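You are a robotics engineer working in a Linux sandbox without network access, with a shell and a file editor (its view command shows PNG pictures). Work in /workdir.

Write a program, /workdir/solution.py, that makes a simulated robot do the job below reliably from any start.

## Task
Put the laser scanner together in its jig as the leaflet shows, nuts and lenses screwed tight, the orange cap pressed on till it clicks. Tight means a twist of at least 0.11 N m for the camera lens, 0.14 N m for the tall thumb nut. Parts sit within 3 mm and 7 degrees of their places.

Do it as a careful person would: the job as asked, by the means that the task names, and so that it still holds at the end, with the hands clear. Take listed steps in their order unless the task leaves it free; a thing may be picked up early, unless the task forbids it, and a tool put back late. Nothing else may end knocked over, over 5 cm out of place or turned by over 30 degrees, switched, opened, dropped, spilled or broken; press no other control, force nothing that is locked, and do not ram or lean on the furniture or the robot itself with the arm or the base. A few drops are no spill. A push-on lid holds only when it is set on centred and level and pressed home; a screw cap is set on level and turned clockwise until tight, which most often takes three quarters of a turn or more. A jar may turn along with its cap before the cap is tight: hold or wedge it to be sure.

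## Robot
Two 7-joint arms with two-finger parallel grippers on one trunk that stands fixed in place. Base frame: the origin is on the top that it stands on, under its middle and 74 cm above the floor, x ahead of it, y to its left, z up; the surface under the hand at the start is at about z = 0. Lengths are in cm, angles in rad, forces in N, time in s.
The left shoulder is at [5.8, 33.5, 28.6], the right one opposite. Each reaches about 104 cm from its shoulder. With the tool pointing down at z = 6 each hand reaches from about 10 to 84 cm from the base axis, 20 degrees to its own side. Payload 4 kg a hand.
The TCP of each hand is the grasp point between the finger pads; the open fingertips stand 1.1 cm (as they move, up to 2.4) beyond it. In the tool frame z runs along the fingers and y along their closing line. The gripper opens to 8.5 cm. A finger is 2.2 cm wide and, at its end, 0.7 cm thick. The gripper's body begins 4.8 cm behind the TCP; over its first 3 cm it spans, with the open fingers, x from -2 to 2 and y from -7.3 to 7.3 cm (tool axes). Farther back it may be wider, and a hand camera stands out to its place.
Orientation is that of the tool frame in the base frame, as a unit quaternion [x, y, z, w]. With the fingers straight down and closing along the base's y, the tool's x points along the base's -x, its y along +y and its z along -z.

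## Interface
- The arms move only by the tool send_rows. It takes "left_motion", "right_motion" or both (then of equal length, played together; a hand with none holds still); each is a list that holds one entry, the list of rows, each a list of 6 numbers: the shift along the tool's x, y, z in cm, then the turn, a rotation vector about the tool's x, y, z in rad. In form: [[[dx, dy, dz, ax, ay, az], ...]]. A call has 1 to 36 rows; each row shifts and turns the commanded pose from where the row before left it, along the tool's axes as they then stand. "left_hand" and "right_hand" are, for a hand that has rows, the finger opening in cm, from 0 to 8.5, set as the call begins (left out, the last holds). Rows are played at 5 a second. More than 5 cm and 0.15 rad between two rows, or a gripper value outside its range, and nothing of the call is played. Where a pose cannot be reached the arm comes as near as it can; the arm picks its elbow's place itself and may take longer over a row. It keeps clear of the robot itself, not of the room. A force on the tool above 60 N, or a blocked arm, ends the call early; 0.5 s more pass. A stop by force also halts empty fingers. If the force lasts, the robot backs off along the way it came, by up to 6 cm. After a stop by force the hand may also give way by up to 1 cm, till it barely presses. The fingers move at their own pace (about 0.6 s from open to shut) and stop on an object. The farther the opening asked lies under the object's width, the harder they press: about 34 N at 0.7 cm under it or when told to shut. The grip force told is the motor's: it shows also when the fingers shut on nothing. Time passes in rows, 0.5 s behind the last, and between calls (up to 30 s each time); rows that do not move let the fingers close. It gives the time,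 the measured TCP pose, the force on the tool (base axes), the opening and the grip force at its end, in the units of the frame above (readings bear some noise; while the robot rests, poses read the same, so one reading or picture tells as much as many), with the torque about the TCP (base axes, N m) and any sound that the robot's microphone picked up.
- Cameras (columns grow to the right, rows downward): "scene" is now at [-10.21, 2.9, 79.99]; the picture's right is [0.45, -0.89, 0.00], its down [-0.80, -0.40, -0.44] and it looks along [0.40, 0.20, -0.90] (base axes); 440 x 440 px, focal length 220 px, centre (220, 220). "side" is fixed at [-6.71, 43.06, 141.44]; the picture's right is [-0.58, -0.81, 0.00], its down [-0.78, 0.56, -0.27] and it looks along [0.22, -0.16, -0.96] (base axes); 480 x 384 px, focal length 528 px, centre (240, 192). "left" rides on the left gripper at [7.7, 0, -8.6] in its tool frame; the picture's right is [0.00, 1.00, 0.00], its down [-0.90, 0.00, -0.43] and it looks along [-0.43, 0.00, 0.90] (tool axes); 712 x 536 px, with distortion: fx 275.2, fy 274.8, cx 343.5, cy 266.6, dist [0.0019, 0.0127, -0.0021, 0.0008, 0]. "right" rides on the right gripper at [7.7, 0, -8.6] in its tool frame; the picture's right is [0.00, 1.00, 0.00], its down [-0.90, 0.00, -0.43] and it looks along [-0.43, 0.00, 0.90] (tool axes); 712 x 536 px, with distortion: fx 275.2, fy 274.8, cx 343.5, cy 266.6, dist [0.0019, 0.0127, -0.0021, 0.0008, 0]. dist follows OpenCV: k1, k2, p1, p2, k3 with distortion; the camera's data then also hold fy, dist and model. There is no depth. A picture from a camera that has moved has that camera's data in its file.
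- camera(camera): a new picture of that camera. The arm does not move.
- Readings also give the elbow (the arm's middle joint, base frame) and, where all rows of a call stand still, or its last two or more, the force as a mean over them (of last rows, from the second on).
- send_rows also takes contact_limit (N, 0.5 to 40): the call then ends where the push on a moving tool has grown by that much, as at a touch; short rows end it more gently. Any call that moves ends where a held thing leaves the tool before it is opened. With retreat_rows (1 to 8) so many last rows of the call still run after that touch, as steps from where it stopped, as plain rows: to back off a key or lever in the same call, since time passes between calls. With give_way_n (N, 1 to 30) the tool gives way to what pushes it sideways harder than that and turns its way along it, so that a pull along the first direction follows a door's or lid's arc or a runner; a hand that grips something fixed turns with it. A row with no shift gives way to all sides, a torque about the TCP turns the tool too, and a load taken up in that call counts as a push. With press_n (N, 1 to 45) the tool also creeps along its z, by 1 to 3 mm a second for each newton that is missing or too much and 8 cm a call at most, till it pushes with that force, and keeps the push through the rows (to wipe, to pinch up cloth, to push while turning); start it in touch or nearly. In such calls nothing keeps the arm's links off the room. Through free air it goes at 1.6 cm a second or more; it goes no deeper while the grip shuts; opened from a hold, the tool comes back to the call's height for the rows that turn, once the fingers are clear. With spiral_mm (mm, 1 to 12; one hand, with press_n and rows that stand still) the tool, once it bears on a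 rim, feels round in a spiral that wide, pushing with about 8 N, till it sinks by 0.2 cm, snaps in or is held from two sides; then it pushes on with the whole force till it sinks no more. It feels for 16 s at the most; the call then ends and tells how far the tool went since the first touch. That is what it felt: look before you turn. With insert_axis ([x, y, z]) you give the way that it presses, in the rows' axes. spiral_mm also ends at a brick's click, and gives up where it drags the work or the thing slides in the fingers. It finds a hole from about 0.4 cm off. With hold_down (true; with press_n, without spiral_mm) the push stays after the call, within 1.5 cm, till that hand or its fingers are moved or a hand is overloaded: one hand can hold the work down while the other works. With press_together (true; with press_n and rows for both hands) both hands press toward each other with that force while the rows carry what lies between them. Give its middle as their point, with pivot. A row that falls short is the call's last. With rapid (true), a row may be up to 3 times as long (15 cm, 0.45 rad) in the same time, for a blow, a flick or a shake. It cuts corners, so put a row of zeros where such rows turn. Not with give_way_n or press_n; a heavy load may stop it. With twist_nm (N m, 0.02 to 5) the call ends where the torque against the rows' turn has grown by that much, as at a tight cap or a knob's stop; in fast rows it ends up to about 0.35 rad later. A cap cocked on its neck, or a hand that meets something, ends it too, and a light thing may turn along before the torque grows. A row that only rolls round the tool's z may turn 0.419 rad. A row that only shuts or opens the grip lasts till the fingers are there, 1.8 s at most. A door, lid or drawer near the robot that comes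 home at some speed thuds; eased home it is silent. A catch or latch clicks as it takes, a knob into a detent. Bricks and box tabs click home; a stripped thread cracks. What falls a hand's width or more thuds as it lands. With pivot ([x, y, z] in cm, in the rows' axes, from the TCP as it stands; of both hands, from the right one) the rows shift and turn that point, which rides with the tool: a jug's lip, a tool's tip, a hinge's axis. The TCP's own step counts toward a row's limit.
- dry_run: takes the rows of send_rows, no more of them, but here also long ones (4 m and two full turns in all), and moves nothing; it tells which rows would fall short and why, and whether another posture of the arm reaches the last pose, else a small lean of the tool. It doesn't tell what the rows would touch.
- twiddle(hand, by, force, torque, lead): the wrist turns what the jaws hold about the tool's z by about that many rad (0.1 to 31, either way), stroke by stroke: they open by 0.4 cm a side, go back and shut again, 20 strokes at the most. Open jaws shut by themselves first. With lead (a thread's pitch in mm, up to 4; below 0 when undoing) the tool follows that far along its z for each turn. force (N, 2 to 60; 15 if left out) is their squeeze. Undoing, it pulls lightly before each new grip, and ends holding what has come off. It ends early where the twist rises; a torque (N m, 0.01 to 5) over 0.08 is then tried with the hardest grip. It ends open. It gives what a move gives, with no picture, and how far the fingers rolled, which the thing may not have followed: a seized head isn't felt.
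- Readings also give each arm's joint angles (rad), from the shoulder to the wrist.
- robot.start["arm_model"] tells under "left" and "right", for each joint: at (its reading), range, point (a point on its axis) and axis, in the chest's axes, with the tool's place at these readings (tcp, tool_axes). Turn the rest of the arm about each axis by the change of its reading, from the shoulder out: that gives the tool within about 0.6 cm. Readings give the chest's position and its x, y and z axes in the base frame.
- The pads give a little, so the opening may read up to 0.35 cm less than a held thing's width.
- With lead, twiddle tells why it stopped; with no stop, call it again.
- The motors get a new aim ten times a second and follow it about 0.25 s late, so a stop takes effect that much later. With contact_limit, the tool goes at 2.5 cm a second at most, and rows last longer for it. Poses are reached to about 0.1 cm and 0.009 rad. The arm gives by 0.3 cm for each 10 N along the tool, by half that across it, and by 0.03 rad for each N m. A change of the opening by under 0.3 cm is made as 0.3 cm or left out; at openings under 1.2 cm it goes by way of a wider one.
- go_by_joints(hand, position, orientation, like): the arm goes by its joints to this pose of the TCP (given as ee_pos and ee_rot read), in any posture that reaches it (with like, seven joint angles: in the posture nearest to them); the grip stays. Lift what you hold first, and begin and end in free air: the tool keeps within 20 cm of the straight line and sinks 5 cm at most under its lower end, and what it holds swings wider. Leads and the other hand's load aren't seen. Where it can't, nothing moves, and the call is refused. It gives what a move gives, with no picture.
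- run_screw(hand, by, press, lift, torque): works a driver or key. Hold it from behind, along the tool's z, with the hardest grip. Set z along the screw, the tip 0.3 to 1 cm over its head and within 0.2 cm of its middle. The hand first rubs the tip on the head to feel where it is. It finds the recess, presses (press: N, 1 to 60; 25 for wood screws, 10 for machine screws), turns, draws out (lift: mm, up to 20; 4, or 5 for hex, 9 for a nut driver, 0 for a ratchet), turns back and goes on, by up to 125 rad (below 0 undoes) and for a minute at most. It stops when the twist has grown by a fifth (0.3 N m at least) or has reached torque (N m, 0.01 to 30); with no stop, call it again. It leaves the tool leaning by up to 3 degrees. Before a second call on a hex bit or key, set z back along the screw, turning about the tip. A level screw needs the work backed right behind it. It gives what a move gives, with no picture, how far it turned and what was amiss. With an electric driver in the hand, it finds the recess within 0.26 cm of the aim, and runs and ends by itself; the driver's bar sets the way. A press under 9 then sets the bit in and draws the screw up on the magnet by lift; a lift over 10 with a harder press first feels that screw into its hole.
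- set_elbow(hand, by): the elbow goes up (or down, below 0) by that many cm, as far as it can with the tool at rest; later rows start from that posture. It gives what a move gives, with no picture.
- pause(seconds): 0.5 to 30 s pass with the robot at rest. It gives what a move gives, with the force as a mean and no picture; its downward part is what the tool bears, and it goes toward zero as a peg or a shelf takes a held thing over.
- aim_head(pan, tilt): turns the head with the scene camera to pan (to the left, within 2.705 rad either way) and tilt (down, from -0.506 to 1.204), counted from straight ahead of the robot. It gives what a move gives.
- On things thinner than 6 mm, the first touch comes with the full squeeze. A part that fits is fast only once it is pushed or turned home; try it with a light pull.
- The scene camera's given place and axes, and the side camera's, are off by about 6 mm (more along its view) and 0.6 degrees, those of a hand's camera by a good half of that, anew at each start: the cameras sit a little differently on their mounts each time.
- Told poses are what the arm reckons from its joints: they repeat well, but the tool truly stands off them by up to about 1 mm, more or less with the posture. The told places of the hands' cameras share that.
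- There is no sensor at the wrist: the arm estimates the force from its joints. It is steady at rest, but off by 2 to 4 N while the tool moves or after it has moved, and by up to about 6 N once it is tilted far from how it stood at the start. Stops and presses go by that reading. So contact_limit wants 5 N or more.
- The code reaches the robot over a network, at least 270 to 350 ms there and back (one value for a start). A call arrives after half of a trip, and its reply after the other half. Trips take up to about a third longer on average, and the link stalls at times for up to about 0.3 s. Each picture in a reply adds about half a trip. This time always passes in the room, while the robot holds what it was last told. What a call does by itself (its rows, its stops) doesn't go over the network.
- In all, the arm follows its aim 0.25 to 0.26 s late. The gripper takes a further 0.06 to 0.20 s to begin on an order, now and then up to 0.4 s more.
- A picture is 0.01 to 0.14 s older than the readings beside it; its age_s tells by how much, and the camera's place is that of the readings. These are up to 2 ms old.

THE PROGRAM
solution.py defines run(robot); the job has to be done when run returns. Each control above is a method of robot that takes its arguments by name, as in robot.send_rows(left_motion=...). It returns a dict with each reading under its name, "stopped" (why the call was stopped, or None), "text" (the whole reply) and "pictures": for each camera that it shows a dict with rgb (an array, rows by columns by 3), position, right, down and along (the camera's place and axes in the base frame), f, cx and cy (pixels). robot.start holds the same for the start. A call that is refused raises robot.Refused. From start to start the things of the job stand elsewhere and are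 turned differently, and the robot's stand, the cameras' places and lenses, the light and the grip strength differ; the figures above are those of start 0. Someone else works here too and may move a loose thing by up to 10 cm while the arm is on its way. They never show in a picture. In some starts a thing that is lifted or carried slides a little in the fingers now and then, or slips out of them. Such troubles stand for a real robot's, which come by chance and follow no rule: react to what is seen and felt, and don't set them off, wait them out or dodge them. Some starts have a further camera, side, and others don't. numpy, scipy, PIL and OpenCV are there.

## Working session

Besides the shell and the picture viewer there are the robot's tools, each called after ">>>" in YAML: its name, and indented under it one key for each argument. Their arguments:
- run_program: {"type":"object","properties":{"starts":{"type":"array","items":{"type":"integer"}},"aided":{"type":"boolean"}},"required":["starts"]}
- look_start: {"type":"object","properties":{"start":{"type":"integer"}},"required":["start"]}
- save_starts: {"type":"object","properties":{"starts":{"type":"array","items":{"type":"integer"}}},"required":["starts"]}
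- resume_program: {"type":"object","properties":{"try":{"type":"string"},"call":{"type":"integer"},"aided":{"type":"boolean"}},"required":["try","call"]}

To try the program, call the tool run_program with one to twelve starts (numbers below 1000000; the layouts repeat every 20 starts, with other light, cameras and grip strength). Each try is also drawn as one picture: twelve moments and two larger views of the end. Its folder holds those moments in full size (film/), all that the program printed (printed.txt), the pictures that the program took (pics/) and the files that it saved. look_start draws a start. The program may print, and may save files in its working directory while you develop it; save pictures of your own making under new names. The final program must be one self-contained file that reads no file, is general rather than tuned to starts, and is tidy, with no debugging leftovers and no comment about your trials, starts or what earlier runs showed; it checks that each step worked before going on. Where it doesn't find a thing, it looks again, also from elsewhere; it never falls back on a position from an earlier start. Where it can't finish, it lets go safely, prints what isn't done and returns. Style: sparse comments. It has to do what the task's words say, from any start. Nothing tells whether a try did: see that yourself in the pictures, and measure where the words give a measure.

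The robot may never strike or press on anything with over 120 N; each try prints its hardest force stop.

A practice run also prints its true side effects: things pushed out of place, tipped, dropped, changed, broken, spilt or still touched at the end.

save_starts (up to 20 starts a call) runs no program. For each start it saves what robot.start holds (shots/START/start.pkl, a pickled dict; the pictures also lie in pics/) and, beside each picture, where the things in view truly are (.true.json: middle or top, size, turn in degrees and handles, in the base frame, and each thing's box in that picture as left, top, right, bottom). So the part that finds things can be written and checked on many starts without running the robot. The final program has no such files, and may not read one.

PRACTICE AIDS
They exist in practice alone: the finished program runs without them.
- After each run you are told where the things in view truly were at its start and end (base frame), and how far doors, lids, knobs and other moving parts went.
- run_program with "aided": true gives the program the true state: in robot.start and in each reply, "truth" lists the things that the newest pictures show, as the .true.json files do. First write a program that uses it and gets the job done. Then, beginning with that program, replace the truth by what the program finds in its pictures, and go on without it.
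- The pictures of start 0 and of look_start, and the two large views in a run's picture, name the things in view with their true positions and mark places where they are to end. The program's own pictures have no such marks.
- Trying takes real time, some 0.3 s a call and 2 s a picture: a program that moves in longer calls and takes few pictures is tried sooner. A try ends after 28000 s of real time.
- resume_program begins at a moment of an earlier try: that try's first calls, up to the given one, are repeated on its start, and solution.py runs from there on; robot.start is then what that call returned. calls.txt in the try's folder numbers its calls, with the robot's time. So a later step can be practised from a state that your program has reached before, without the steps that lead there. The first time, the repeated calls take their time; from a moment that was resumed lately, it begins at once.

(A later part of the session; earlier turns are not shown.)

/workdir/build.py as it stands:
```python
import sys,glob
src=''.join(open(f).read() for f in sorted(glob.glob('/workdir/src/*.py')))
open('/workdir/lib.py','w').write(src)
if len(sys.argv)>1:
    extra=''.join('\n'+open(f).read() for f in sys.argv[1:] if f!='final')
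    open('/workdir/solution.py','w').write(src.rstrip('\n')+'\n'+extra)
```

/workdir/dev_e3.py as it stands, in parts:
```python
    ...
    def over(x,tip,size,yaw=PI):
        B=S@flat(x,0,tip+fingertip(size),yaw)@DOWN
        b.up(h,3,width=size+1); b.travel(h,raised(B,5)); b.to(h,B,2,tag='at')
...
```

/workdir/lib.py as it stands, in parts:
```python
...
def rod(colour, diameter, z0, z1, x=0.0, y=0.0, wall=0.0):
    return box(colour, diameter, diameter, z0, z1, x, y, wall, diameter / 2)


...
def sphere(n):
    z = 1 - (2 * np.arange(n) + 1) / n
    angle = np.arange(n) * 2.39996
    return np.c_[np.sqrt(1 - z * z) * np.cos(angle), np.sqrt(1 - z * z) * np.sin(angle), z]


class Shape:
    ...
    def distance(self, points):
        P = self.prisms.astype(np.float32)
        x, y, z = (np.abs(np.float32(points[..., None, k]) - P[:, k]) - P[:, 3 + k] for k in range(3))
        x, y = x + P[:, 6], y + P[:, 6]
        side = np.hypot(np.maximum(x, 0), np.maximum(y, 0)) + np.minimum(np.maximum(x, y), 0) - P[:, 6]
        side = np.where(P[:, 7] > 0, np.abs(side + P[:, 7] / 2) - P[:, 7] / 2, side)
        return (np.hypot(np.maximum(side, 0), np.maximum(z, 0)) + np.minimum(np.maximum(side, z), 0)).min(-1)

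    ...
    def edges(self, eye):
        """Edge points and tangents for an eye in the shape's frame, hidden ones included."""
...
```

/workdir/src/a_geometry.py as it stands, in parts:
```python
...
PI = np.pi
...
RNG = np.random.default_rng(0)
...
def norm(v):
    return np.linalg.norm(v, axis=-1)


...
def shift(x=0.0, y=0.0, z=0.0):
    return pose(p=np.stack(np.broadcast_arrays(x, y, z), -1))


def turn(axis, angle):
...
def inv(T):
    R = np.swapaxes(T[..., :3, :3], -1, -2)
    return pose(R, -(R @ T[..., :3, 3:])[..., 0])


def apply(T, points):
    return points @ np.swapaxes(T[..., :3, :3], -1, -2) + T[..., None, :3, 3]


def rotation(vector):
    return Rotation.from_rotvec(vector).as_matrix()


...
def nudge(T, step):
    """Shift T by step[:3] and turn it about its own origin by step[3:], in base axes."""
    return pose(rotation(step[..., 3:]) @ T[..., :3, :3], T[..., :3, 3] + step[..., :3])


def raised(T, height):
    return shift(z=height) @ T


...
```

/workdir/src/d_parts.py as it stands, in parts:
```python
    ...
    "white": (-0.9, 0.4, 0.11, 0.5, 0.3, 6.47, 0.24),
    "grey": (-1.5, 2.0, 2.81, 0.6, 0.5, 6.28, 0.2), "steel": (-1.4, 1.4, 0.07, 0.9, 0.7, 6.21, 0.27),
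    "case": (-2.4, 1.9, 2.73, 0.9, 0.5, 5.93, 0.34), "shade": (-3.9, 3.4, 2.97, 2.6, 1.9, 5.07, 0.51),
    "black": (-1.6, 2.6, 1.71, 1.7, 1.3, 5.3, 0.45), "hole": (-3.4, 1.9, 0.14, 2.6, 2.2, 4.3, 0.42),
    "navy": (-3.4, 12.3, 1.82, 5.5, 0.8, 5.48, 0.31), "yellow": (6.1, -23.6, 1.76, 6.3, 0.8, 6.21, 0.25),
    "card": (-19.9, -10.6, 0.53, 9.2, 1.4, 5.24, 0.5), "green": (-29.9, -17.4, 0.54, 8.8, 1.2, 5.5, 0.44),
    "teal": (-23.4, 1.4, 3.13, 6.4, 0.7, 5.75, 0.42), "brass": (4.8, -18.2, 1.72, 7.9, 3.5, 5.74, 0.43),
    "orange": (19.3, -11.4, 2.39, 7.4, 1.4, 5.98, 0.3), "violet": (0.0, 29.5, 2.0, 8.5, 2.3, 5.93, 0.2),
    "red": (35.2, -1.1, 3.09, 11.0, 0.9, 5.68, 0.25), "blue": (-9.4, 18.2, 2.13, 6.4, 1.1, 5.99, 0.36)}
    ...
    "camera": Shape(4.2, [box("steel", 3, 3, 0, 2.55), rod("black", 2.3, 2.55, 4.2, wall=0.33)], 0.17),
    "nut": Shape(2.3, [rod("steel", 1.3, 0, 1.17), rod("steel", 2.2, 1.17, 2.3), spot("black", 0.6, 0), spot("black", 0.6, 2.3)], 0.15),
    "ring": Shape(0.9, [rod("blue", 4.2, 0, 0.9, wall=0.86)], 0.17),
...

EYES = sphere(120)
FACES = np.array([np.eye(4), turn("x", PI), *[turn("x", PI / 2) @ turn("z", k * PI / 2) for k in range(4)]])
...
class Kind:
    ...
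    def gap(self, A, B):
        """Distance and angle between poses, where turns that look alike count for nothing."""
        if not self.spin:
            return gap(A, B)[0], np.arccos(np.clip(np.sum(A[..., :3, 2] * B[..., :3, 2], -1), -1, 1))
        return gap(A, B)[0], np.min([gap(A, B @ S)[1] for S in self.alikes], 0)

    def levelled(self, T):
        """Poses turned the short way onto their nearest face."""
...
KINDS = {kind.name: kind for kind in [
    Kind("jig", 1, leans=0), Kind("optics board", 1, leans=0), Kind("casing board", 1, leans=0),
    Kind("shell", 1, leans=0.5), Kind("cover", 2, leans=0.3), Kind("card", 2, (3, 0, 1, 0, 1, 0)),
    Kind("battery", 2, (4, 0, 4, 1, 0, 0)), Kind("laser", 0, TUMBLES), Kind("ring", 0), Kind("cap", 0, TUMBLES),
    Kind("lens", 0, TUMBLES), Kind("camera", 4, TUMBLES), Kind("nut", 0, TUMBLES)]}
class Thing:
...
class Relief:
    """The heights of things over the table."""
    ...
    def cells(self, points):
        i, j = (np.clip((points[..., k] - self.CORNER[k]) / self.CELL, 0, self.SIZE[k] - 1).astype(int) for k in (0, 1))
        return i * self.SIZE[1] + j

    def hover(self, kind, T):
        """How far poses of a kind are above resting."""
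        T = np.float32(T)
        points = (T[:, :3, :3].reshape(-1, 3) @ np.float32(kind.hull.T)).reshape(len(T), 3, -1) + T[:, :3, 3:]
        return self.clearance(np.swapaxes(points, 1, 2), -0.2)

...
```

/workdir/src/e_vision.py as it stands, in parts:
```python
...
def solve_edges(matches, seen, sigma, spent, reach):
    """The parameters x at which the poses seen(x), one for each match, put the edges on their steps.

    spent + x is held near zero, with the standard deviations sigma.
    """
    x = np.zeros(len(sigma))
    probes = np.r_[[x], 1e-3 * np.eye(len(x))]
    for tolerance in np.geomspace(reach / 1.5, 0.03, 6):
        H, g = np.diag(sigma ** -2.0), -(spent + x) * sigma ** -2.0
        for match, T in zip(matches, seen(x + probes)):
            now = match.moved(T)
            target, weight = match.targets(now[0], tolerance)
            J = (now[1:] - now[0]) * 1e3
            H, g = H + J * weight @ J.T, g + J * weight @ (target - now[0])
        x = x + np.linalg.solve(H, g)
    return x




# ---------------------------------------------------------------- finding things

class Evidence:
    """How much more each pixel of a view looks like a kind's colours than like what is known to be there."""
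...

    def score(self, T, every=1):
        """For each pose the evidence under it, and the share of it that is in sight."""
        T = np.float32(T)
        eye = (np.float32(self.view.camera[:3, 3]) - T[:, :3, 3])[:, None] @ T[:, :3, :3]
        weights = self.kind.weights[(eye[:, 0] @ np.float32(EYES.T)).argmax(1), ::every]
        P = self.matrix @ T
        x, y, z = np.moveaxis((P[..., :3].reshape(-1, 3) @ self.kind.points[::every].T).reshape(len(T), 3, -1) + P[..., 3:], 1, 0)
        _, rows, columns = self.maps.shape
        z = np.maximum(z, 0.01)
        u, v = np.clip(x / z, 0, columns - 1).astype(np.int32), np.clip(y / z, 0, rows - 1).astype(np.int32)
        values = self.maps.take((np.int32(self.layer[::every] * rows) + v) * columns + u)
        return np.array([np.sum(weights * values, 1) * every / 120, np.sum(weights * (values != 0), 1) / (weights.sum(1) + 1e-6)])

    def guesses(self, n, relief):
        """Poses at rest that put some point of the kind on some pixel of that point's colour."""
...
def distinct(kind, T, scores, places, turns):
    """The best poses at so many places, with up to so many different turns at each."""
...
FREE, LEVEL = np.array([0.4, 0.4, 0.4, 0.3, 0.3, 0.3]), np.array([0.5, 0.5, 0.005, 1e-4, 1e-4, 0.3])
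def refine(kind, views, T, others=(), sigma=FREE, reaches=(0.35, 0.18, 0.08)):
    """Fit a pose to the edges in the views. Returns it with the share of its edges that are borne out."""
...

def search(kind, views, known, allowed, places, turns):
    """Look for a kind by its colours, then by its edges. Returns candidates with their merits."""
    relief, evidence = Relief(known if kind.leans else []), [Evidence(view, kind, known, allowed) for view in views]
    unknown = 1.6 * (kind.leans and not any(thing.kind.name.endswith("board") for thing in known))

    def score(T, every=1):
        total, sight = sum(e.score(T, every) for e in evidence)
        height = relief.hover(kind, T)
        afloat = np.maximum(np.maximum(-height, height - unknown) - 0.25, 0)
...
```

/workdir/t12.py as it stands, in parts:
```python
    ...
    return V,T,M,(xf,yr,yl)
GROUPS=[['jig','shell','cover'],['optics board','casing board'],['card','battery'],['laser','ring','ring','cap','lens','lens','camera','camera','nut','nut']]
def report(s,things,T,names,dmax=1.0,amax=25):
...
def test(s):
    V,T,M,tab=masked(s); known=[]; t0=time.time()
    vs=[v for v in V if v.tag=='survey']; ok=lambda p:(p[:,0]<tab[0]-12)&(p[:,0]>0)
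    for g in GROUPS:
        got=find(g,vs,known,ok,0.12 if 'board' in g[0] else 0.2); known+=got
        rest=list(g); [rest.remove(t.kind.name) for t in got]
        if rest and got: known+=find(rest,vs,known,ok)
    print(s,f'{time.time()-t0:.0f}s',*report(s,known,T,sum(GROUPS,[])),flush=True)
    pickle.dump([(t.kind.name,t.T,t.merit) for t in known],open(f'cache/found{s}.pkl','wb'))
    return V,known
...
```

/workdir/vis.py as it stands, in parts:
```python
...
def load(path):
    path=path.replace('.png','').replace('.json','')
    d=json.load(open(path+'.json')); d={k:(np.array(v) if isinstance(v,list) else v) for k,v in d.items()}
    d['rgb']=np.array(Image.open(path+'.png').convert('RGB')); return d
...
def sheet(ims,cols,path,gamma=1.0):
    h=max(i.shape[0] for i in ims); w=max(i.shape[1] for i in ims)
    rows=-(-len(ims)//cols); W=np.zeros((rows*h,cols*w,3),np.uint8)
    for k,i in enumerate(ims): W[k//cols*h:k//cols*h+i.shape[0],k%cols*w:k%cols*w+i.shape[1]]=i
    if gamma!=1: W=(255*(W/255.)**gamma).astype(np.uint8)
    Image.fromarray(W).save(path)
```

View /workdir/v/a.png

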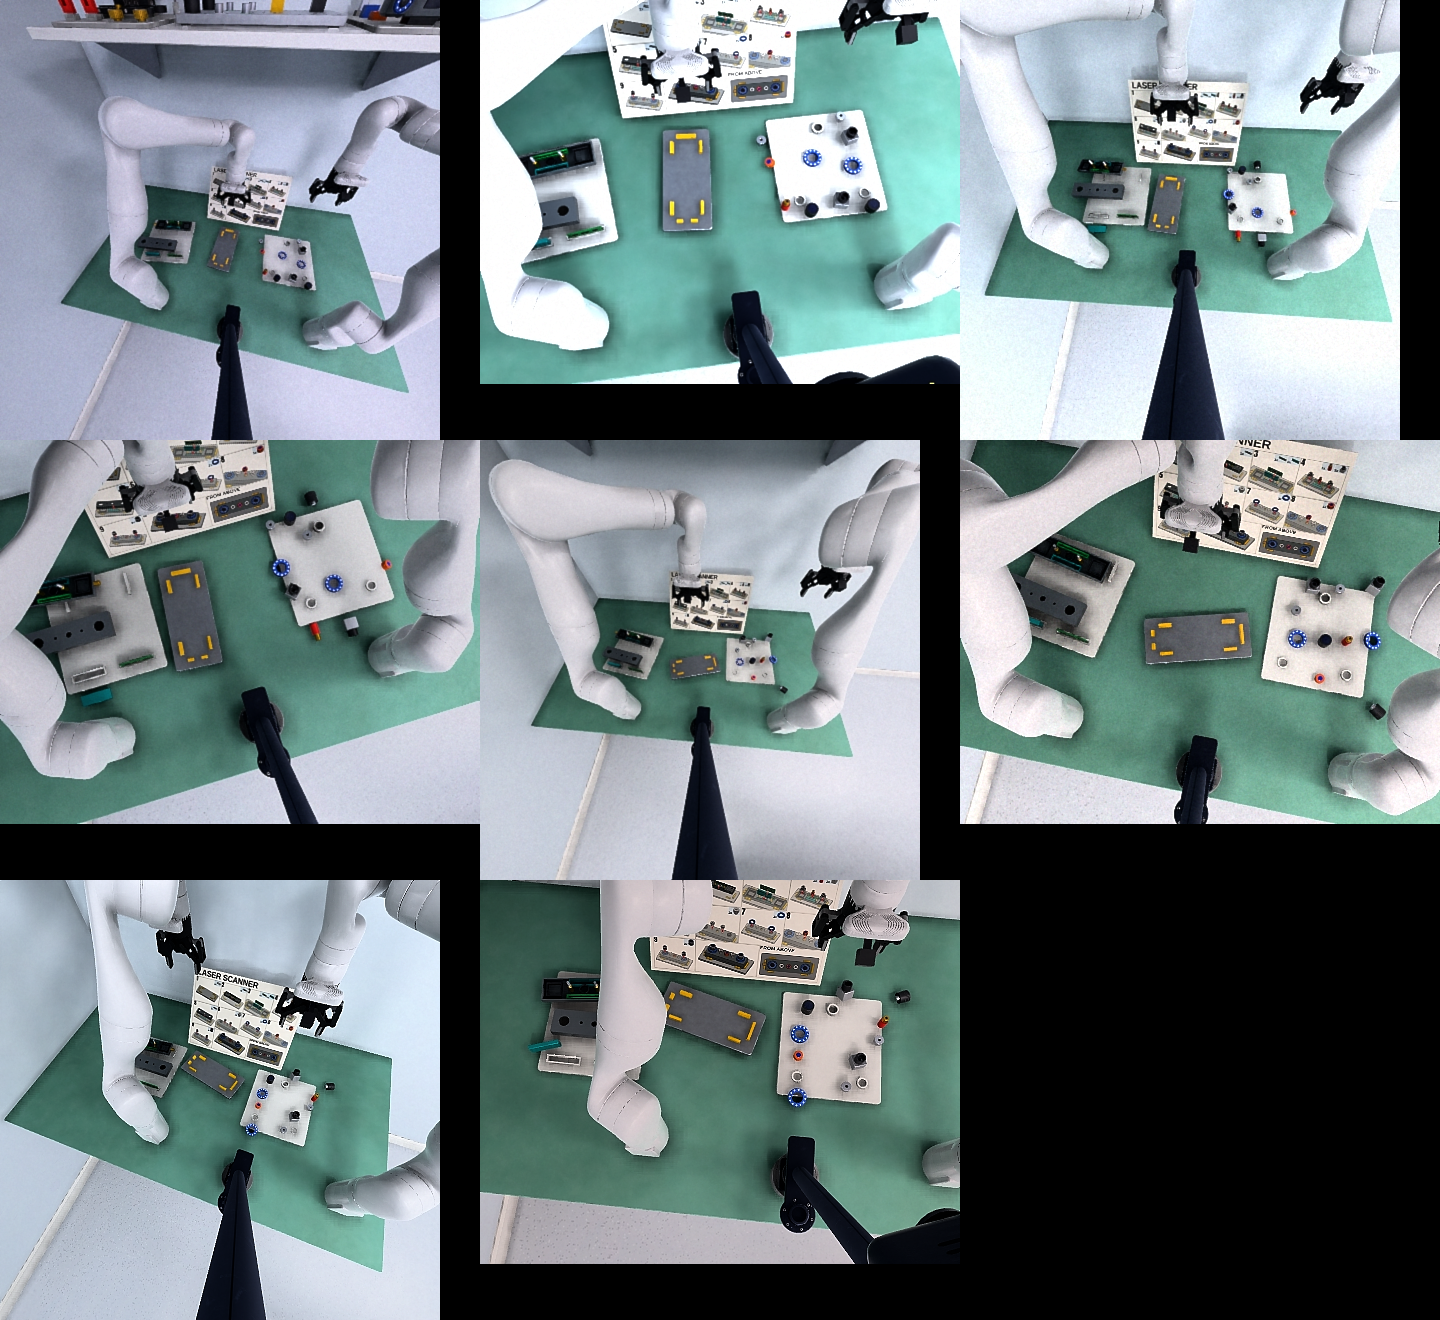

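```bash
cd /workdir && python - <<'EOF'
import vis,glob,numpy as np,cv2,pickle
ims=[]
L=[]
for s in range(20):
    p=vis.load(f'shots/{s}/pics/000_scene.png'); L.append((p['along'][2],s))
for _,s in sorted(L)[::-1][:2]:
    p=vis.load(f'shots/{s}/pics/000_scene.png'); d=glob.glob(f'runs/00[789]_start{s}')[0]
    print(s,p['position'],p['f'],p['cx'],pickle.load(open(d+'/shots.pkl','rb'))['table'])
    ims.append(cv2.resize(p['rgb'][:130],None,fx=3,fy=3,interpolation=cv2.INTER_CUBIC))
vis.sheet(ims,1,'v/a.png',1.0)
EOF
```

```text
18 [-8.31  1.68 81.47] 173.2 220.0 (np.float64(73.0), np.float64(-61.0), np.float64(72.0))
9 [-8.95  2.57 81.03] 200.9 220.0 (np.float64(75.0), np.float64(-41.0), np.float64(98.0))
```

View /workdir/v/a.png

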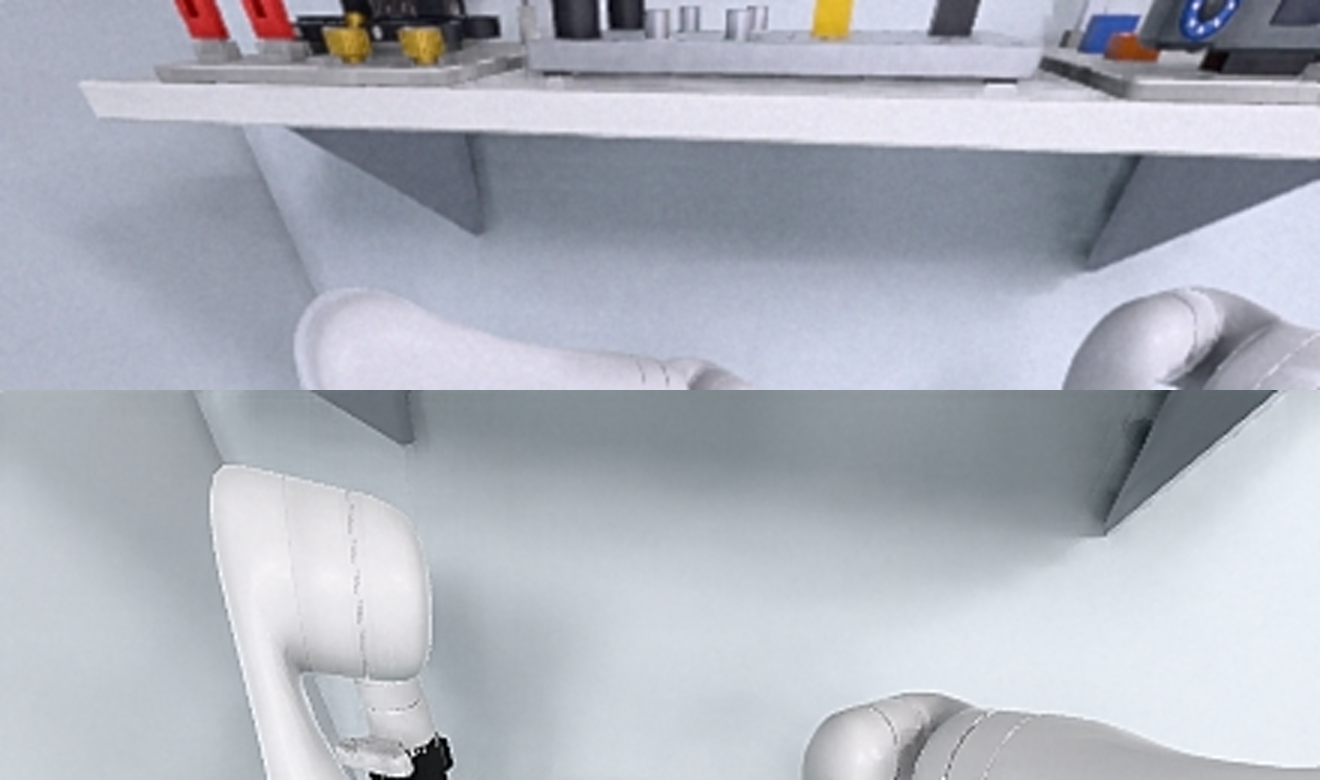

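```bash
cd /workdir && python - <<'EOF'
import vis,numpy as np
np.set_printoptions(precision=1,suppress=True)
def ray(p,u,v): return p['along']+(u/3-220)/p['f']*p['right']+(v/3-220)/p['f']*p['down']
def hit(p,u,v,k,val): r=ray(p,u,v); return p['position']+r*(val-p['position'][k])/r[k]
p=vis.load('shots/18/pics/000_scene.png')
for xw in (72,75,78):
    a=hit(p,480,235,0,xw); b=hit(p,1090,268,0,xw); print('tips',a,b,'corner',hit(p,245,128,0,xw),'bracket edge',hit(p,290,130,1,a[1]),hit(p,1320,180,1,b[1]))
for y in (60,66,72): print('shelf end low',hit(p,97,117,1,y),'top',hit(p,80,82,1,y))
p=vis.load('shots/9/pics/000_scene.png')
print(hit(p,410,445-390,0,75),hit(p,1105,535-390,0,75),hit(p,210,430-390,0,75))
EOF
```

```text
tips [72.  43.9 61.8] [ 72.  -30.8  62.4] corner [72.  73.2 71.1] bracket edge [43.8 43.9 74.8] [ 45.6 -30.8  74. ]
tips [75.  45.5 61.1] [ 75.  -32.   61.7] corner [75.  75.8 70.8] bracket edge [45.8 45.5 74.5] [ 47.6 -32.   73.8]
tips [78.  47.  60.3] [ 78.  -33.2  61. ] corner [78.  78.5 70.4] bracket edge [47.7 47.  74.2] [ 49.7 -33.2  73.5]
shelf end low [41.8 60.  75.3] top [42.1 60.  77.2]
shelf end low [47.  66.  74.7] top [47.3 66.  76.8]
shelf end low [52.1 72.  74.1] top [52.5 72.  76.4]
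[75. 65. 63.] [ 75.  -12.3  61.6] [75.  95.5 62.5]
```

```bash
cd /workdir
cat t15.py t16.py par.sh t13.py; grep leaflet all_truth.txt
```

```text
from t12 import *
def known_of(s,T):
    F=[Thing(KINDS[n],X,m) for n,X,m in pickle.load(open(f'cache/found{s}.pkl','rb'))]
    return [f for f in F if min(norm(f.place-truthpose(f.kind.name,t)[:3,3]) for t in T[f.kind.name])<1.5]
def closeviews(V,c):
    vs=[v for v in V if v.shows(v.project(c[None]))[0] and norm(v.camera[:3,3]-c)<29 and unit(v.camera[:3,3]-c)[2]>0.7]
    vs.sort(key=lambda v:norm(v.camera[:3,3]-c))
    if len(vs)<2: return []
    a=vs[0]; b=max(vs[1:],key=lambda v:min(norm(unit(v.camera[:3,3]-c)-unit(a.camera[:3,3]-c)),0.6)/norm(v.camera[:3,3]-c))
    return [a,b]
if __name__=='__main__':
  for s in eval(sys.argv[1]):
    V,T,M,tab=masked(s); F=known_of(s,T); out=[]; t0=time.time()
    for name,kind in KINDS.items():
        if not kind.leans: continue
        for t in T[name]:
            c=truthpose(name,t)[:3,3]; vs=closeviews(V,c)
            if not vs: continue
            known=[f for f in F if norm(f.place-c)>1.5 or not f.kind.leans]
            R=search(kind,vs,known,lambda p:norm((p-c)[:,:2])<kind.shape.radius+1.5,1,8)
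            out.append((s,name,t,[V.index(v) for v in vs],[(r.T,r.features) for r in R]))
    pickle.dump(out,open(f'cache/cands{s}.pkl','wb')); print(s,len(out),f'{time.time()-t0:.0f}s',end=' ')
from t12 import *
A=sum([pickle.load(open(f'cache/cands{s}.pkl','rb')) for s in range(20)],[])
def err(name,t,X):
    k=KINDS[name]; tl=np.degrees(tilt_of(X)); tl=min(tl,180-tl) if name=='battery' else tl
    return norm(truthpose(name,t)[:3,3]-X[:3,3]),np.degrees(k.gap(X,truthpose(name,t))[1]) if t['tilt']==0 else abs(tl-t['tilt'])
E=[np.array([err(n,t,X) for X,_ in R]).reshape(-1,2) for _,n,t,_,R in A]; Fs=[np.array([f for _,f in R]).reshape(-1,5) for *_,R in A]
def ok(e): return (e[...,0]<0.45)&(e[...,1]<7)
def run(a,b,c,show=False):
    n=0
    for (s,name,t,_,R),e,f in zip(A,E,Fs):
        if not len(f): n+=1; continue
        m=np.maximum(f[:,0],0)**a*f[:,1]/f[:,2]**b*(1+c*f[:,3]); k=m.argmax()
        if not ok(e[k]):
            n+=1
            if show: print(s,name,t['tilt'],'got',e[k].round(1),f[k].round(2),'| best ok',(f[ok(e)][m[ok(e)].argmax()].round(2) if ok(e).any() else None))
    return n
if __name__=='__main__':
  print(len(A),'no good cand',sum(not ok(e).any() for e in E))
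  res=sorted((run(a,b,c),a,b,c) for a in(0,0.25,0.5,1,1.5) for b in(0.3,0.5,0.7,1) for c in(0,0.05,0.1,0.2)); print(res[:8])
  run(*res[0][1:],True)
export OPENBLAS_NUM_THREADS=1; (python $1 "range(0,10)" $2 > o1.txt 2>&1 & python $1 "range(10,20)" $2 > o2.txt 2>&1; wait); cat o1.txt o2.txt
from t12 import *
ims=[]
for s,name in eval(sys.argv[1]):
    V,T,M,tab=masked(s); kind=KINDS[name]
    F=[Thing(KINDS[n],X,m) for n,X,m in pickle.load(open(f'cache/found{s}.pkl','rb'))]
    known=[f for f in F if f.kind.shape.radius>8]
    t=max(T[name],key=lambda t:min([norm(f.place-t['centre'])+f.kind.gap(f.T,truthpose(name,t))[1]*(t['tilt']==0)+abs(tilt_of(f.T)-np.radians(t['tilt'])) for f in F if f.kind is kind] or [9])); print(s,t)
    c=np.array(t['centre']); vs=[v for v in V if v.tag=='survey' and v.shows(v.project(c[None]))[0]]
    R=search(kind,[v for v in V if v.tag=='survey'],known,lambda p:norm(p-c)<3,1); R.sort(key=lambda r:-r.merit); print([(round(r.merit,2),round(np.degrees(tilt_of(r.T))),round(norm(r.place-c),1)) for r in R[:5]])
    vs.sort(key=lambda v:norm(v.camera[:3,3]-c)); row=[]
    for v in vs[:4]:
        row.append(overlay(v,[(kind.shape,R[0].T)],c,4,180,1))
        e=Evidence(v,kind,known); m=np.float32(e.maps); rgb=v.rgb; v.rgb=np.uint8(127+np.stack([m[k%len(m)] for k in range(3)],-1)); row.append(overlay(v,[],c,4,180,1)); v.rgb=rgb
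    ims+=row+[0*row[0]]*(8-len(row))
vis.sheet(ims,8,'v/a.png')
   laser scanner leaflet [52.6, 25.8, 13.3] -89.0 0 [0.0, 26.5] [42.0, 19.3, 26.5] 
   laser scanner leaflet [56.4, 21.0, 13.3] -90.0 0 [0.0, 26.5] [42.0, 19.3, 26.5] 
   laser scanner leaflet [63.0, 1.6, 13.3] -90.0 0 [0.0, 26.5] [42.0, 19.3, 26.5] 
   laser scanner leaflet [56.7, 17.1, 13.3] -90.0 0 [0.0, 26.5] [42.0, 19.3, 26.5] 
   laser scanner leaflet [62.1, 3.9, 13.3] -90.0 0 [0.0, 26.5] [42.0, 19.3, 26.5] 
   laser scanner leaflet [52.7, 24.2, 13.3] -92.0 0 [0.0, 26.5] [42.0, 19.3, 26.5] 
   laser scanner leaflet [57.2, 2.7, 13.3] -90.0 0 [0.0, 26.5] [42.0, 19.3, 26.5] 
   laser scanner leaflet [57.6, 1.7, 13.3] -89.0 0 [0.0, 26.5] [42.0, 19.3, 26.5] 
   laser scanner leaflet [52.7, 5.9, 13.3] -88.0 0 [0.0, 26.5] [42.0, 19.3, 26.5] 
   laser scanner leaflet [62.3, 11.6, 13.3] -92.0 0 [0.0, 26.5] [42.0, 19.3, 26.5] 
   laser scanner leaflet [62.3, 18.2, 13.3] -92.0 0 [0.0, 26.5] [42.0, 19.3, 26.5] 
   laser scanner leaflet [57.7, 10.8, 13.3] -90.0 0 [0.0, 26.5] [42.0, 19.3, 26.5] 
   laser scanner leaflet [63.3, 1.8, 13.3] -91.0 0 [0.0, 26.5] [42.0, 19.3, 26.5] 
   laser scanner leaflet [63.0, 5.6, 13.3] -89.0 0 [0.0, 26.5] [42.0, 19.3, 26.5] 
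```

```bash
cd /workdir && python - <<'EOF'
import re
p='src/d_parts.py'; s=open(p).read()
s=s.replace('"steel": (-1.4, 1.4, 0.07, 0.9, 0.7, 6.21, 0.27)','"steel": (-1.8, 1.4, 0.28, 1.6, 0.6, 6.2, 0.33)')
s=s.replace('"black": (-1.6, 2.6, 1.71, 1.7, 1.3, 5.3, 0.45)','"black": (-2.1, 2.4, 0.15, 2.5, 1.4, 5.3, 0.45)')
s=s.replace('"teal": (-23.4, 1.4, 3.13, 6.4, 0.7, 5.75, 0.42)','"teal": (-23.4, 1.4, 3.13, 6.4, 0.7, 5.85, 0.42)')
s=s.replace('"orange": (19.3, -11.4, 2.39, 7.4, 1.4, 5.98, 0.3)','"orange": (20.3, -12.2, 2.33, 8.0, 1.8, 5.98, 0.3)')
s=s.replace('rod("steel", 1.3, 0, 1.17), rod("steel", 2.2, 1.17, 2.3)','rod("steel", 1.3, 0, 1.15), rod("steel", 2.2, 1.15, 2.3)')
a=s.index('    def hover(self, kind, T):')
s=s[:a]+'''    def over(self, points, margin):
        """The heights of points over the things, widened by the margin (below 0: narrowed)."""
        if margin not in self.grown:
            disc = cv2.getStructuringElement(cv2.MORPH_ELLIPSE, (2 * round(abs(margin) / self.CELL) + 1,) * 2)
            self.grown[margin] = (cv2.dilate if margin > 0 else cv2.erode)(self.heights, disc)
        return points[..., 2] - self.grown[margin].take(self.cells(points))

    def rested(self, kind, T, margin=-0.4):
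        return raised(T, -self.over(spread(T, kind.hull), margin).min(-1))
'''
open(p,'w').write(s)
p='src/a_geometry.py'; s=open(p).read()
s=s.replace('''def rotation(vector):''','''def spread(poses, points):
    """A fast and coarse apply() for many poses."""
    T = np.float32(poses)
    moved = (T[:, :3, :3].reshape(-1, 3) @ np.float32(points).T).reshape(len(T), 3, len(points)) + T[:, :3, 3:]
    return np.swapaxes(moved, 1, 2)


def rotation(vector):''')
open(p,'w').write(s)
p='src/e_vision.py'; s=open(p).read()
s=s.replace('''    def score(self, T, every=1):
        """For each pose the evidence under it, and the share of it that is in sight."""''','''    def score(self, T, every=1, bare=True):
        """For each pose the evidence under its bare points, and the share of it that is in sight."""''')
s=s.replace('''        P = self.matrix @ T
        x, y, z = np.moveaxis((P[..., :3].reshape(-1, 3) @ self.kind.points[::every].T).reshape(len(T), 3, -1) + P[..., 3:], 1, 0)
''','''        x, y, z = np.moveaxis(spread(self.matrix @ T, self.kind.points[::every]), -1, 0)
''')
s=s.replace("* columns + u)\n","* columns + u) * bare\n")
a=s.index('def search(kind'); 
s=s[:a]+'''def edge_merit(borne, length, colour):
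    return max(colour, 0) ** 0.4 * borne / length * (length / 100) ** 0.15


def search(kind, views, known, allowed, places, turns, hints=()):
    """Look for a kind by its colours, then by its edges. Returns candidates with their merits."""
    relief, evidence = Relief(known if kind.leans else []), [Evidence(view, kind, known, allowed) for view in views]
    unknown = 1.6 * (kind.leans and not any(thing.kind.name.endswith("board") for thing in known))

    def score(T, every=1):
        bare = relief.over(spread(T, kind.points[::every]), 0.2) > -0.1
        total, sight = sum(e.score(T, every, bare) for e in evidence)
        hull = spread(T, kind.hull)
        amiss = np.maximum(-relief.over(hull, -0.4).min(-1), relief.over(hull, 0.2).min(-1) - unknown)
        return total / (sight + 1) - 0.4 * np.maximum(amiss - 0.2, 0) - 10 * ~allowed(T[:, :3, 3])

    T, size = np.concatenate([e.guesses((2000 + 1000 * places) // len(views), relief) for e in evidence]), kind.shape.radius
    scores = score(T, 4)
    for stage, reach in enumerate(np.geomspace(0.3 + size / 6, 0.08, 12)):
        T = distinct(kind, T, scores, places * max(4 - stage // 2, 1), turns + 3)
        sigma = reach * np.array([1, 1, 0.4, *[min(1 / size, 2 / kind.shape.height) * (kind.leans > 0)] * 2, 1 / size])
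        steps = RNG.normal(size=(min(1800 // len(T), 50), len(T), 6)) * sigma
        steps *= RNG.random(steps.shape) < 0.6
        steps[0] = 0
        tries = nudge(np.tile(T, (len(steps), 1, 1)), steps.reshape(-1, 6))
        tries[len(T)::5] = relief.rested(kind, kind.levelled(tries[len(T)::5]))
        scores = score(tries, 3 if stage < 8 else 1).reshape(len(steps), -1)
        T, scores = tries[scores.argmax(0) * len(T) + np.arange(len(T))], scores.max(0)
    good = scores > 0.2 * max(scores.max(), 0)
    starts = list(distinct(kind, T[good], scores[good], places, turns))
    if not kind.leans:
        starts = [T @ turn("z", k * PI / 2) for T in starts for k in range(4)]
    if kind.spin == 4:
        starts += [T @ turn("z", PI / 4) for T in starts[::turns]]
    found = []
    for start in starts + [T for T in hints if allowed(T[None, :3, 3])[0]]:
        fits = [(*refine(kind, views, start, known), 1)] if kind.leans else []
        start = fits[0][0] if fits else start
        level = min((relief.rested(kind, kind.levelled(start[None]), margin)[0] for margin in (-0.4, 0)), key=lambda T: gap(T, start)[0])
        if gap(level, start)[1] < 0.4 and not unknown:
            fits.append((*refine(kind, views, level, known, LEVEL, (0.35, 0.18, 0.08) if fits else (1.2, 0.5, 0.15)), 1.08))
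        for T, support, bonus in fits:
            found.append(Thing(kind, T, bonus * edge_merit(*support, score(T[None])[0])))
            found[-1].features = score(T[None])[0], *support, bonus > 1, 0
    return found


def overlap(a, b):
    return min(p.kind.shape.distance(apply(inv(p.T) @ q.T, 0.9 * q.kind.hull)).min() for p, q in ((a, b), (b, a))) < -0.1


def find(names, views, known, allowed, hints=(), least=0.2):
    """Find the named things, letting them vie for the places."""
    hints = [*hints, *[Thing(KINDS[name], board.T @ T) for board in known if board.kind.name == "casing board"
                       for name, T in HOLDERS.items()]]
    candidates = []
    for kind in map(KINDS.get, dict.fromkeys(names)):
        starts = [hint.T for hint in hints if hint.kind is kind]
        candidates += search(kind, views, known, allowed, names.count(kind.name) + 3, 4 if kind.leans else 1, starts)
    found, names = [], list(names)
    for thing in sorted(candidates, key=lambda thing: -thing.merit):
        if thing.merit > least and thing.kind.name in names and not any(
                overlap(thing, other) or norm(thing.place - other.place) < 1.8 for other in found):
            found.append(thing)
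            names.remove(thing.kind.name)
    return found
'''
s=s.replace("    return x\n\n\n\n\n","    return x\n\n\n")
s='\n\n'+s.lstrip('\n')
open(p,'w').write(s)
p='src/d_parts.py'; s=open(p).read()
s=s.replace("EYES = sphere(120)",'HOLDERS = {"card": shift(5.5, -10, 1.25), "battery": shift(-6, -10, 1.25)}\nEYES = sphere(120)')
open(p,'w').write(s)
s=open('t12.py').read()
s=s.replace("['laser','ring','ring','cap','lens','lens','camera','camera','nut','nut']","['laser','ring','ring','cap'],['lens','lens','camera','camera','nut','nut']").replace("find(g,vs,known,ok,0.12","find(g,vs,known,ok,(),0.12")
open('t12.py','w').write(s)
EOF
python build.py && time bash par.sh t12.py
```

```text
0 14s
1 12s BAD [shell 0.53 d1.1 a2 2/4] BAD [optics board 0.48 d1.5 a90 0/0] BAD [card 0.58 d0.2 a168 168/0]
2 16s
3 14s
4 13s BAD [lens 0.23 d0.6 a90 180/90]
5 14s
6 15s
7 14s
8 17s BAD [card 0.47 d0.8 a168 168/0]
9 14s BAD [lens 0.28 d0.6 a90 180/90]
10 17s
11 14s
12 17s BAD [lens 0.29 d0.4 a82 172/90]
13 16s
14 12s
15 15s
16 16s
17 13s
18 12s
19 15s
real	2m37.594s
user	5m5.233s
sys	0m4.175s
```

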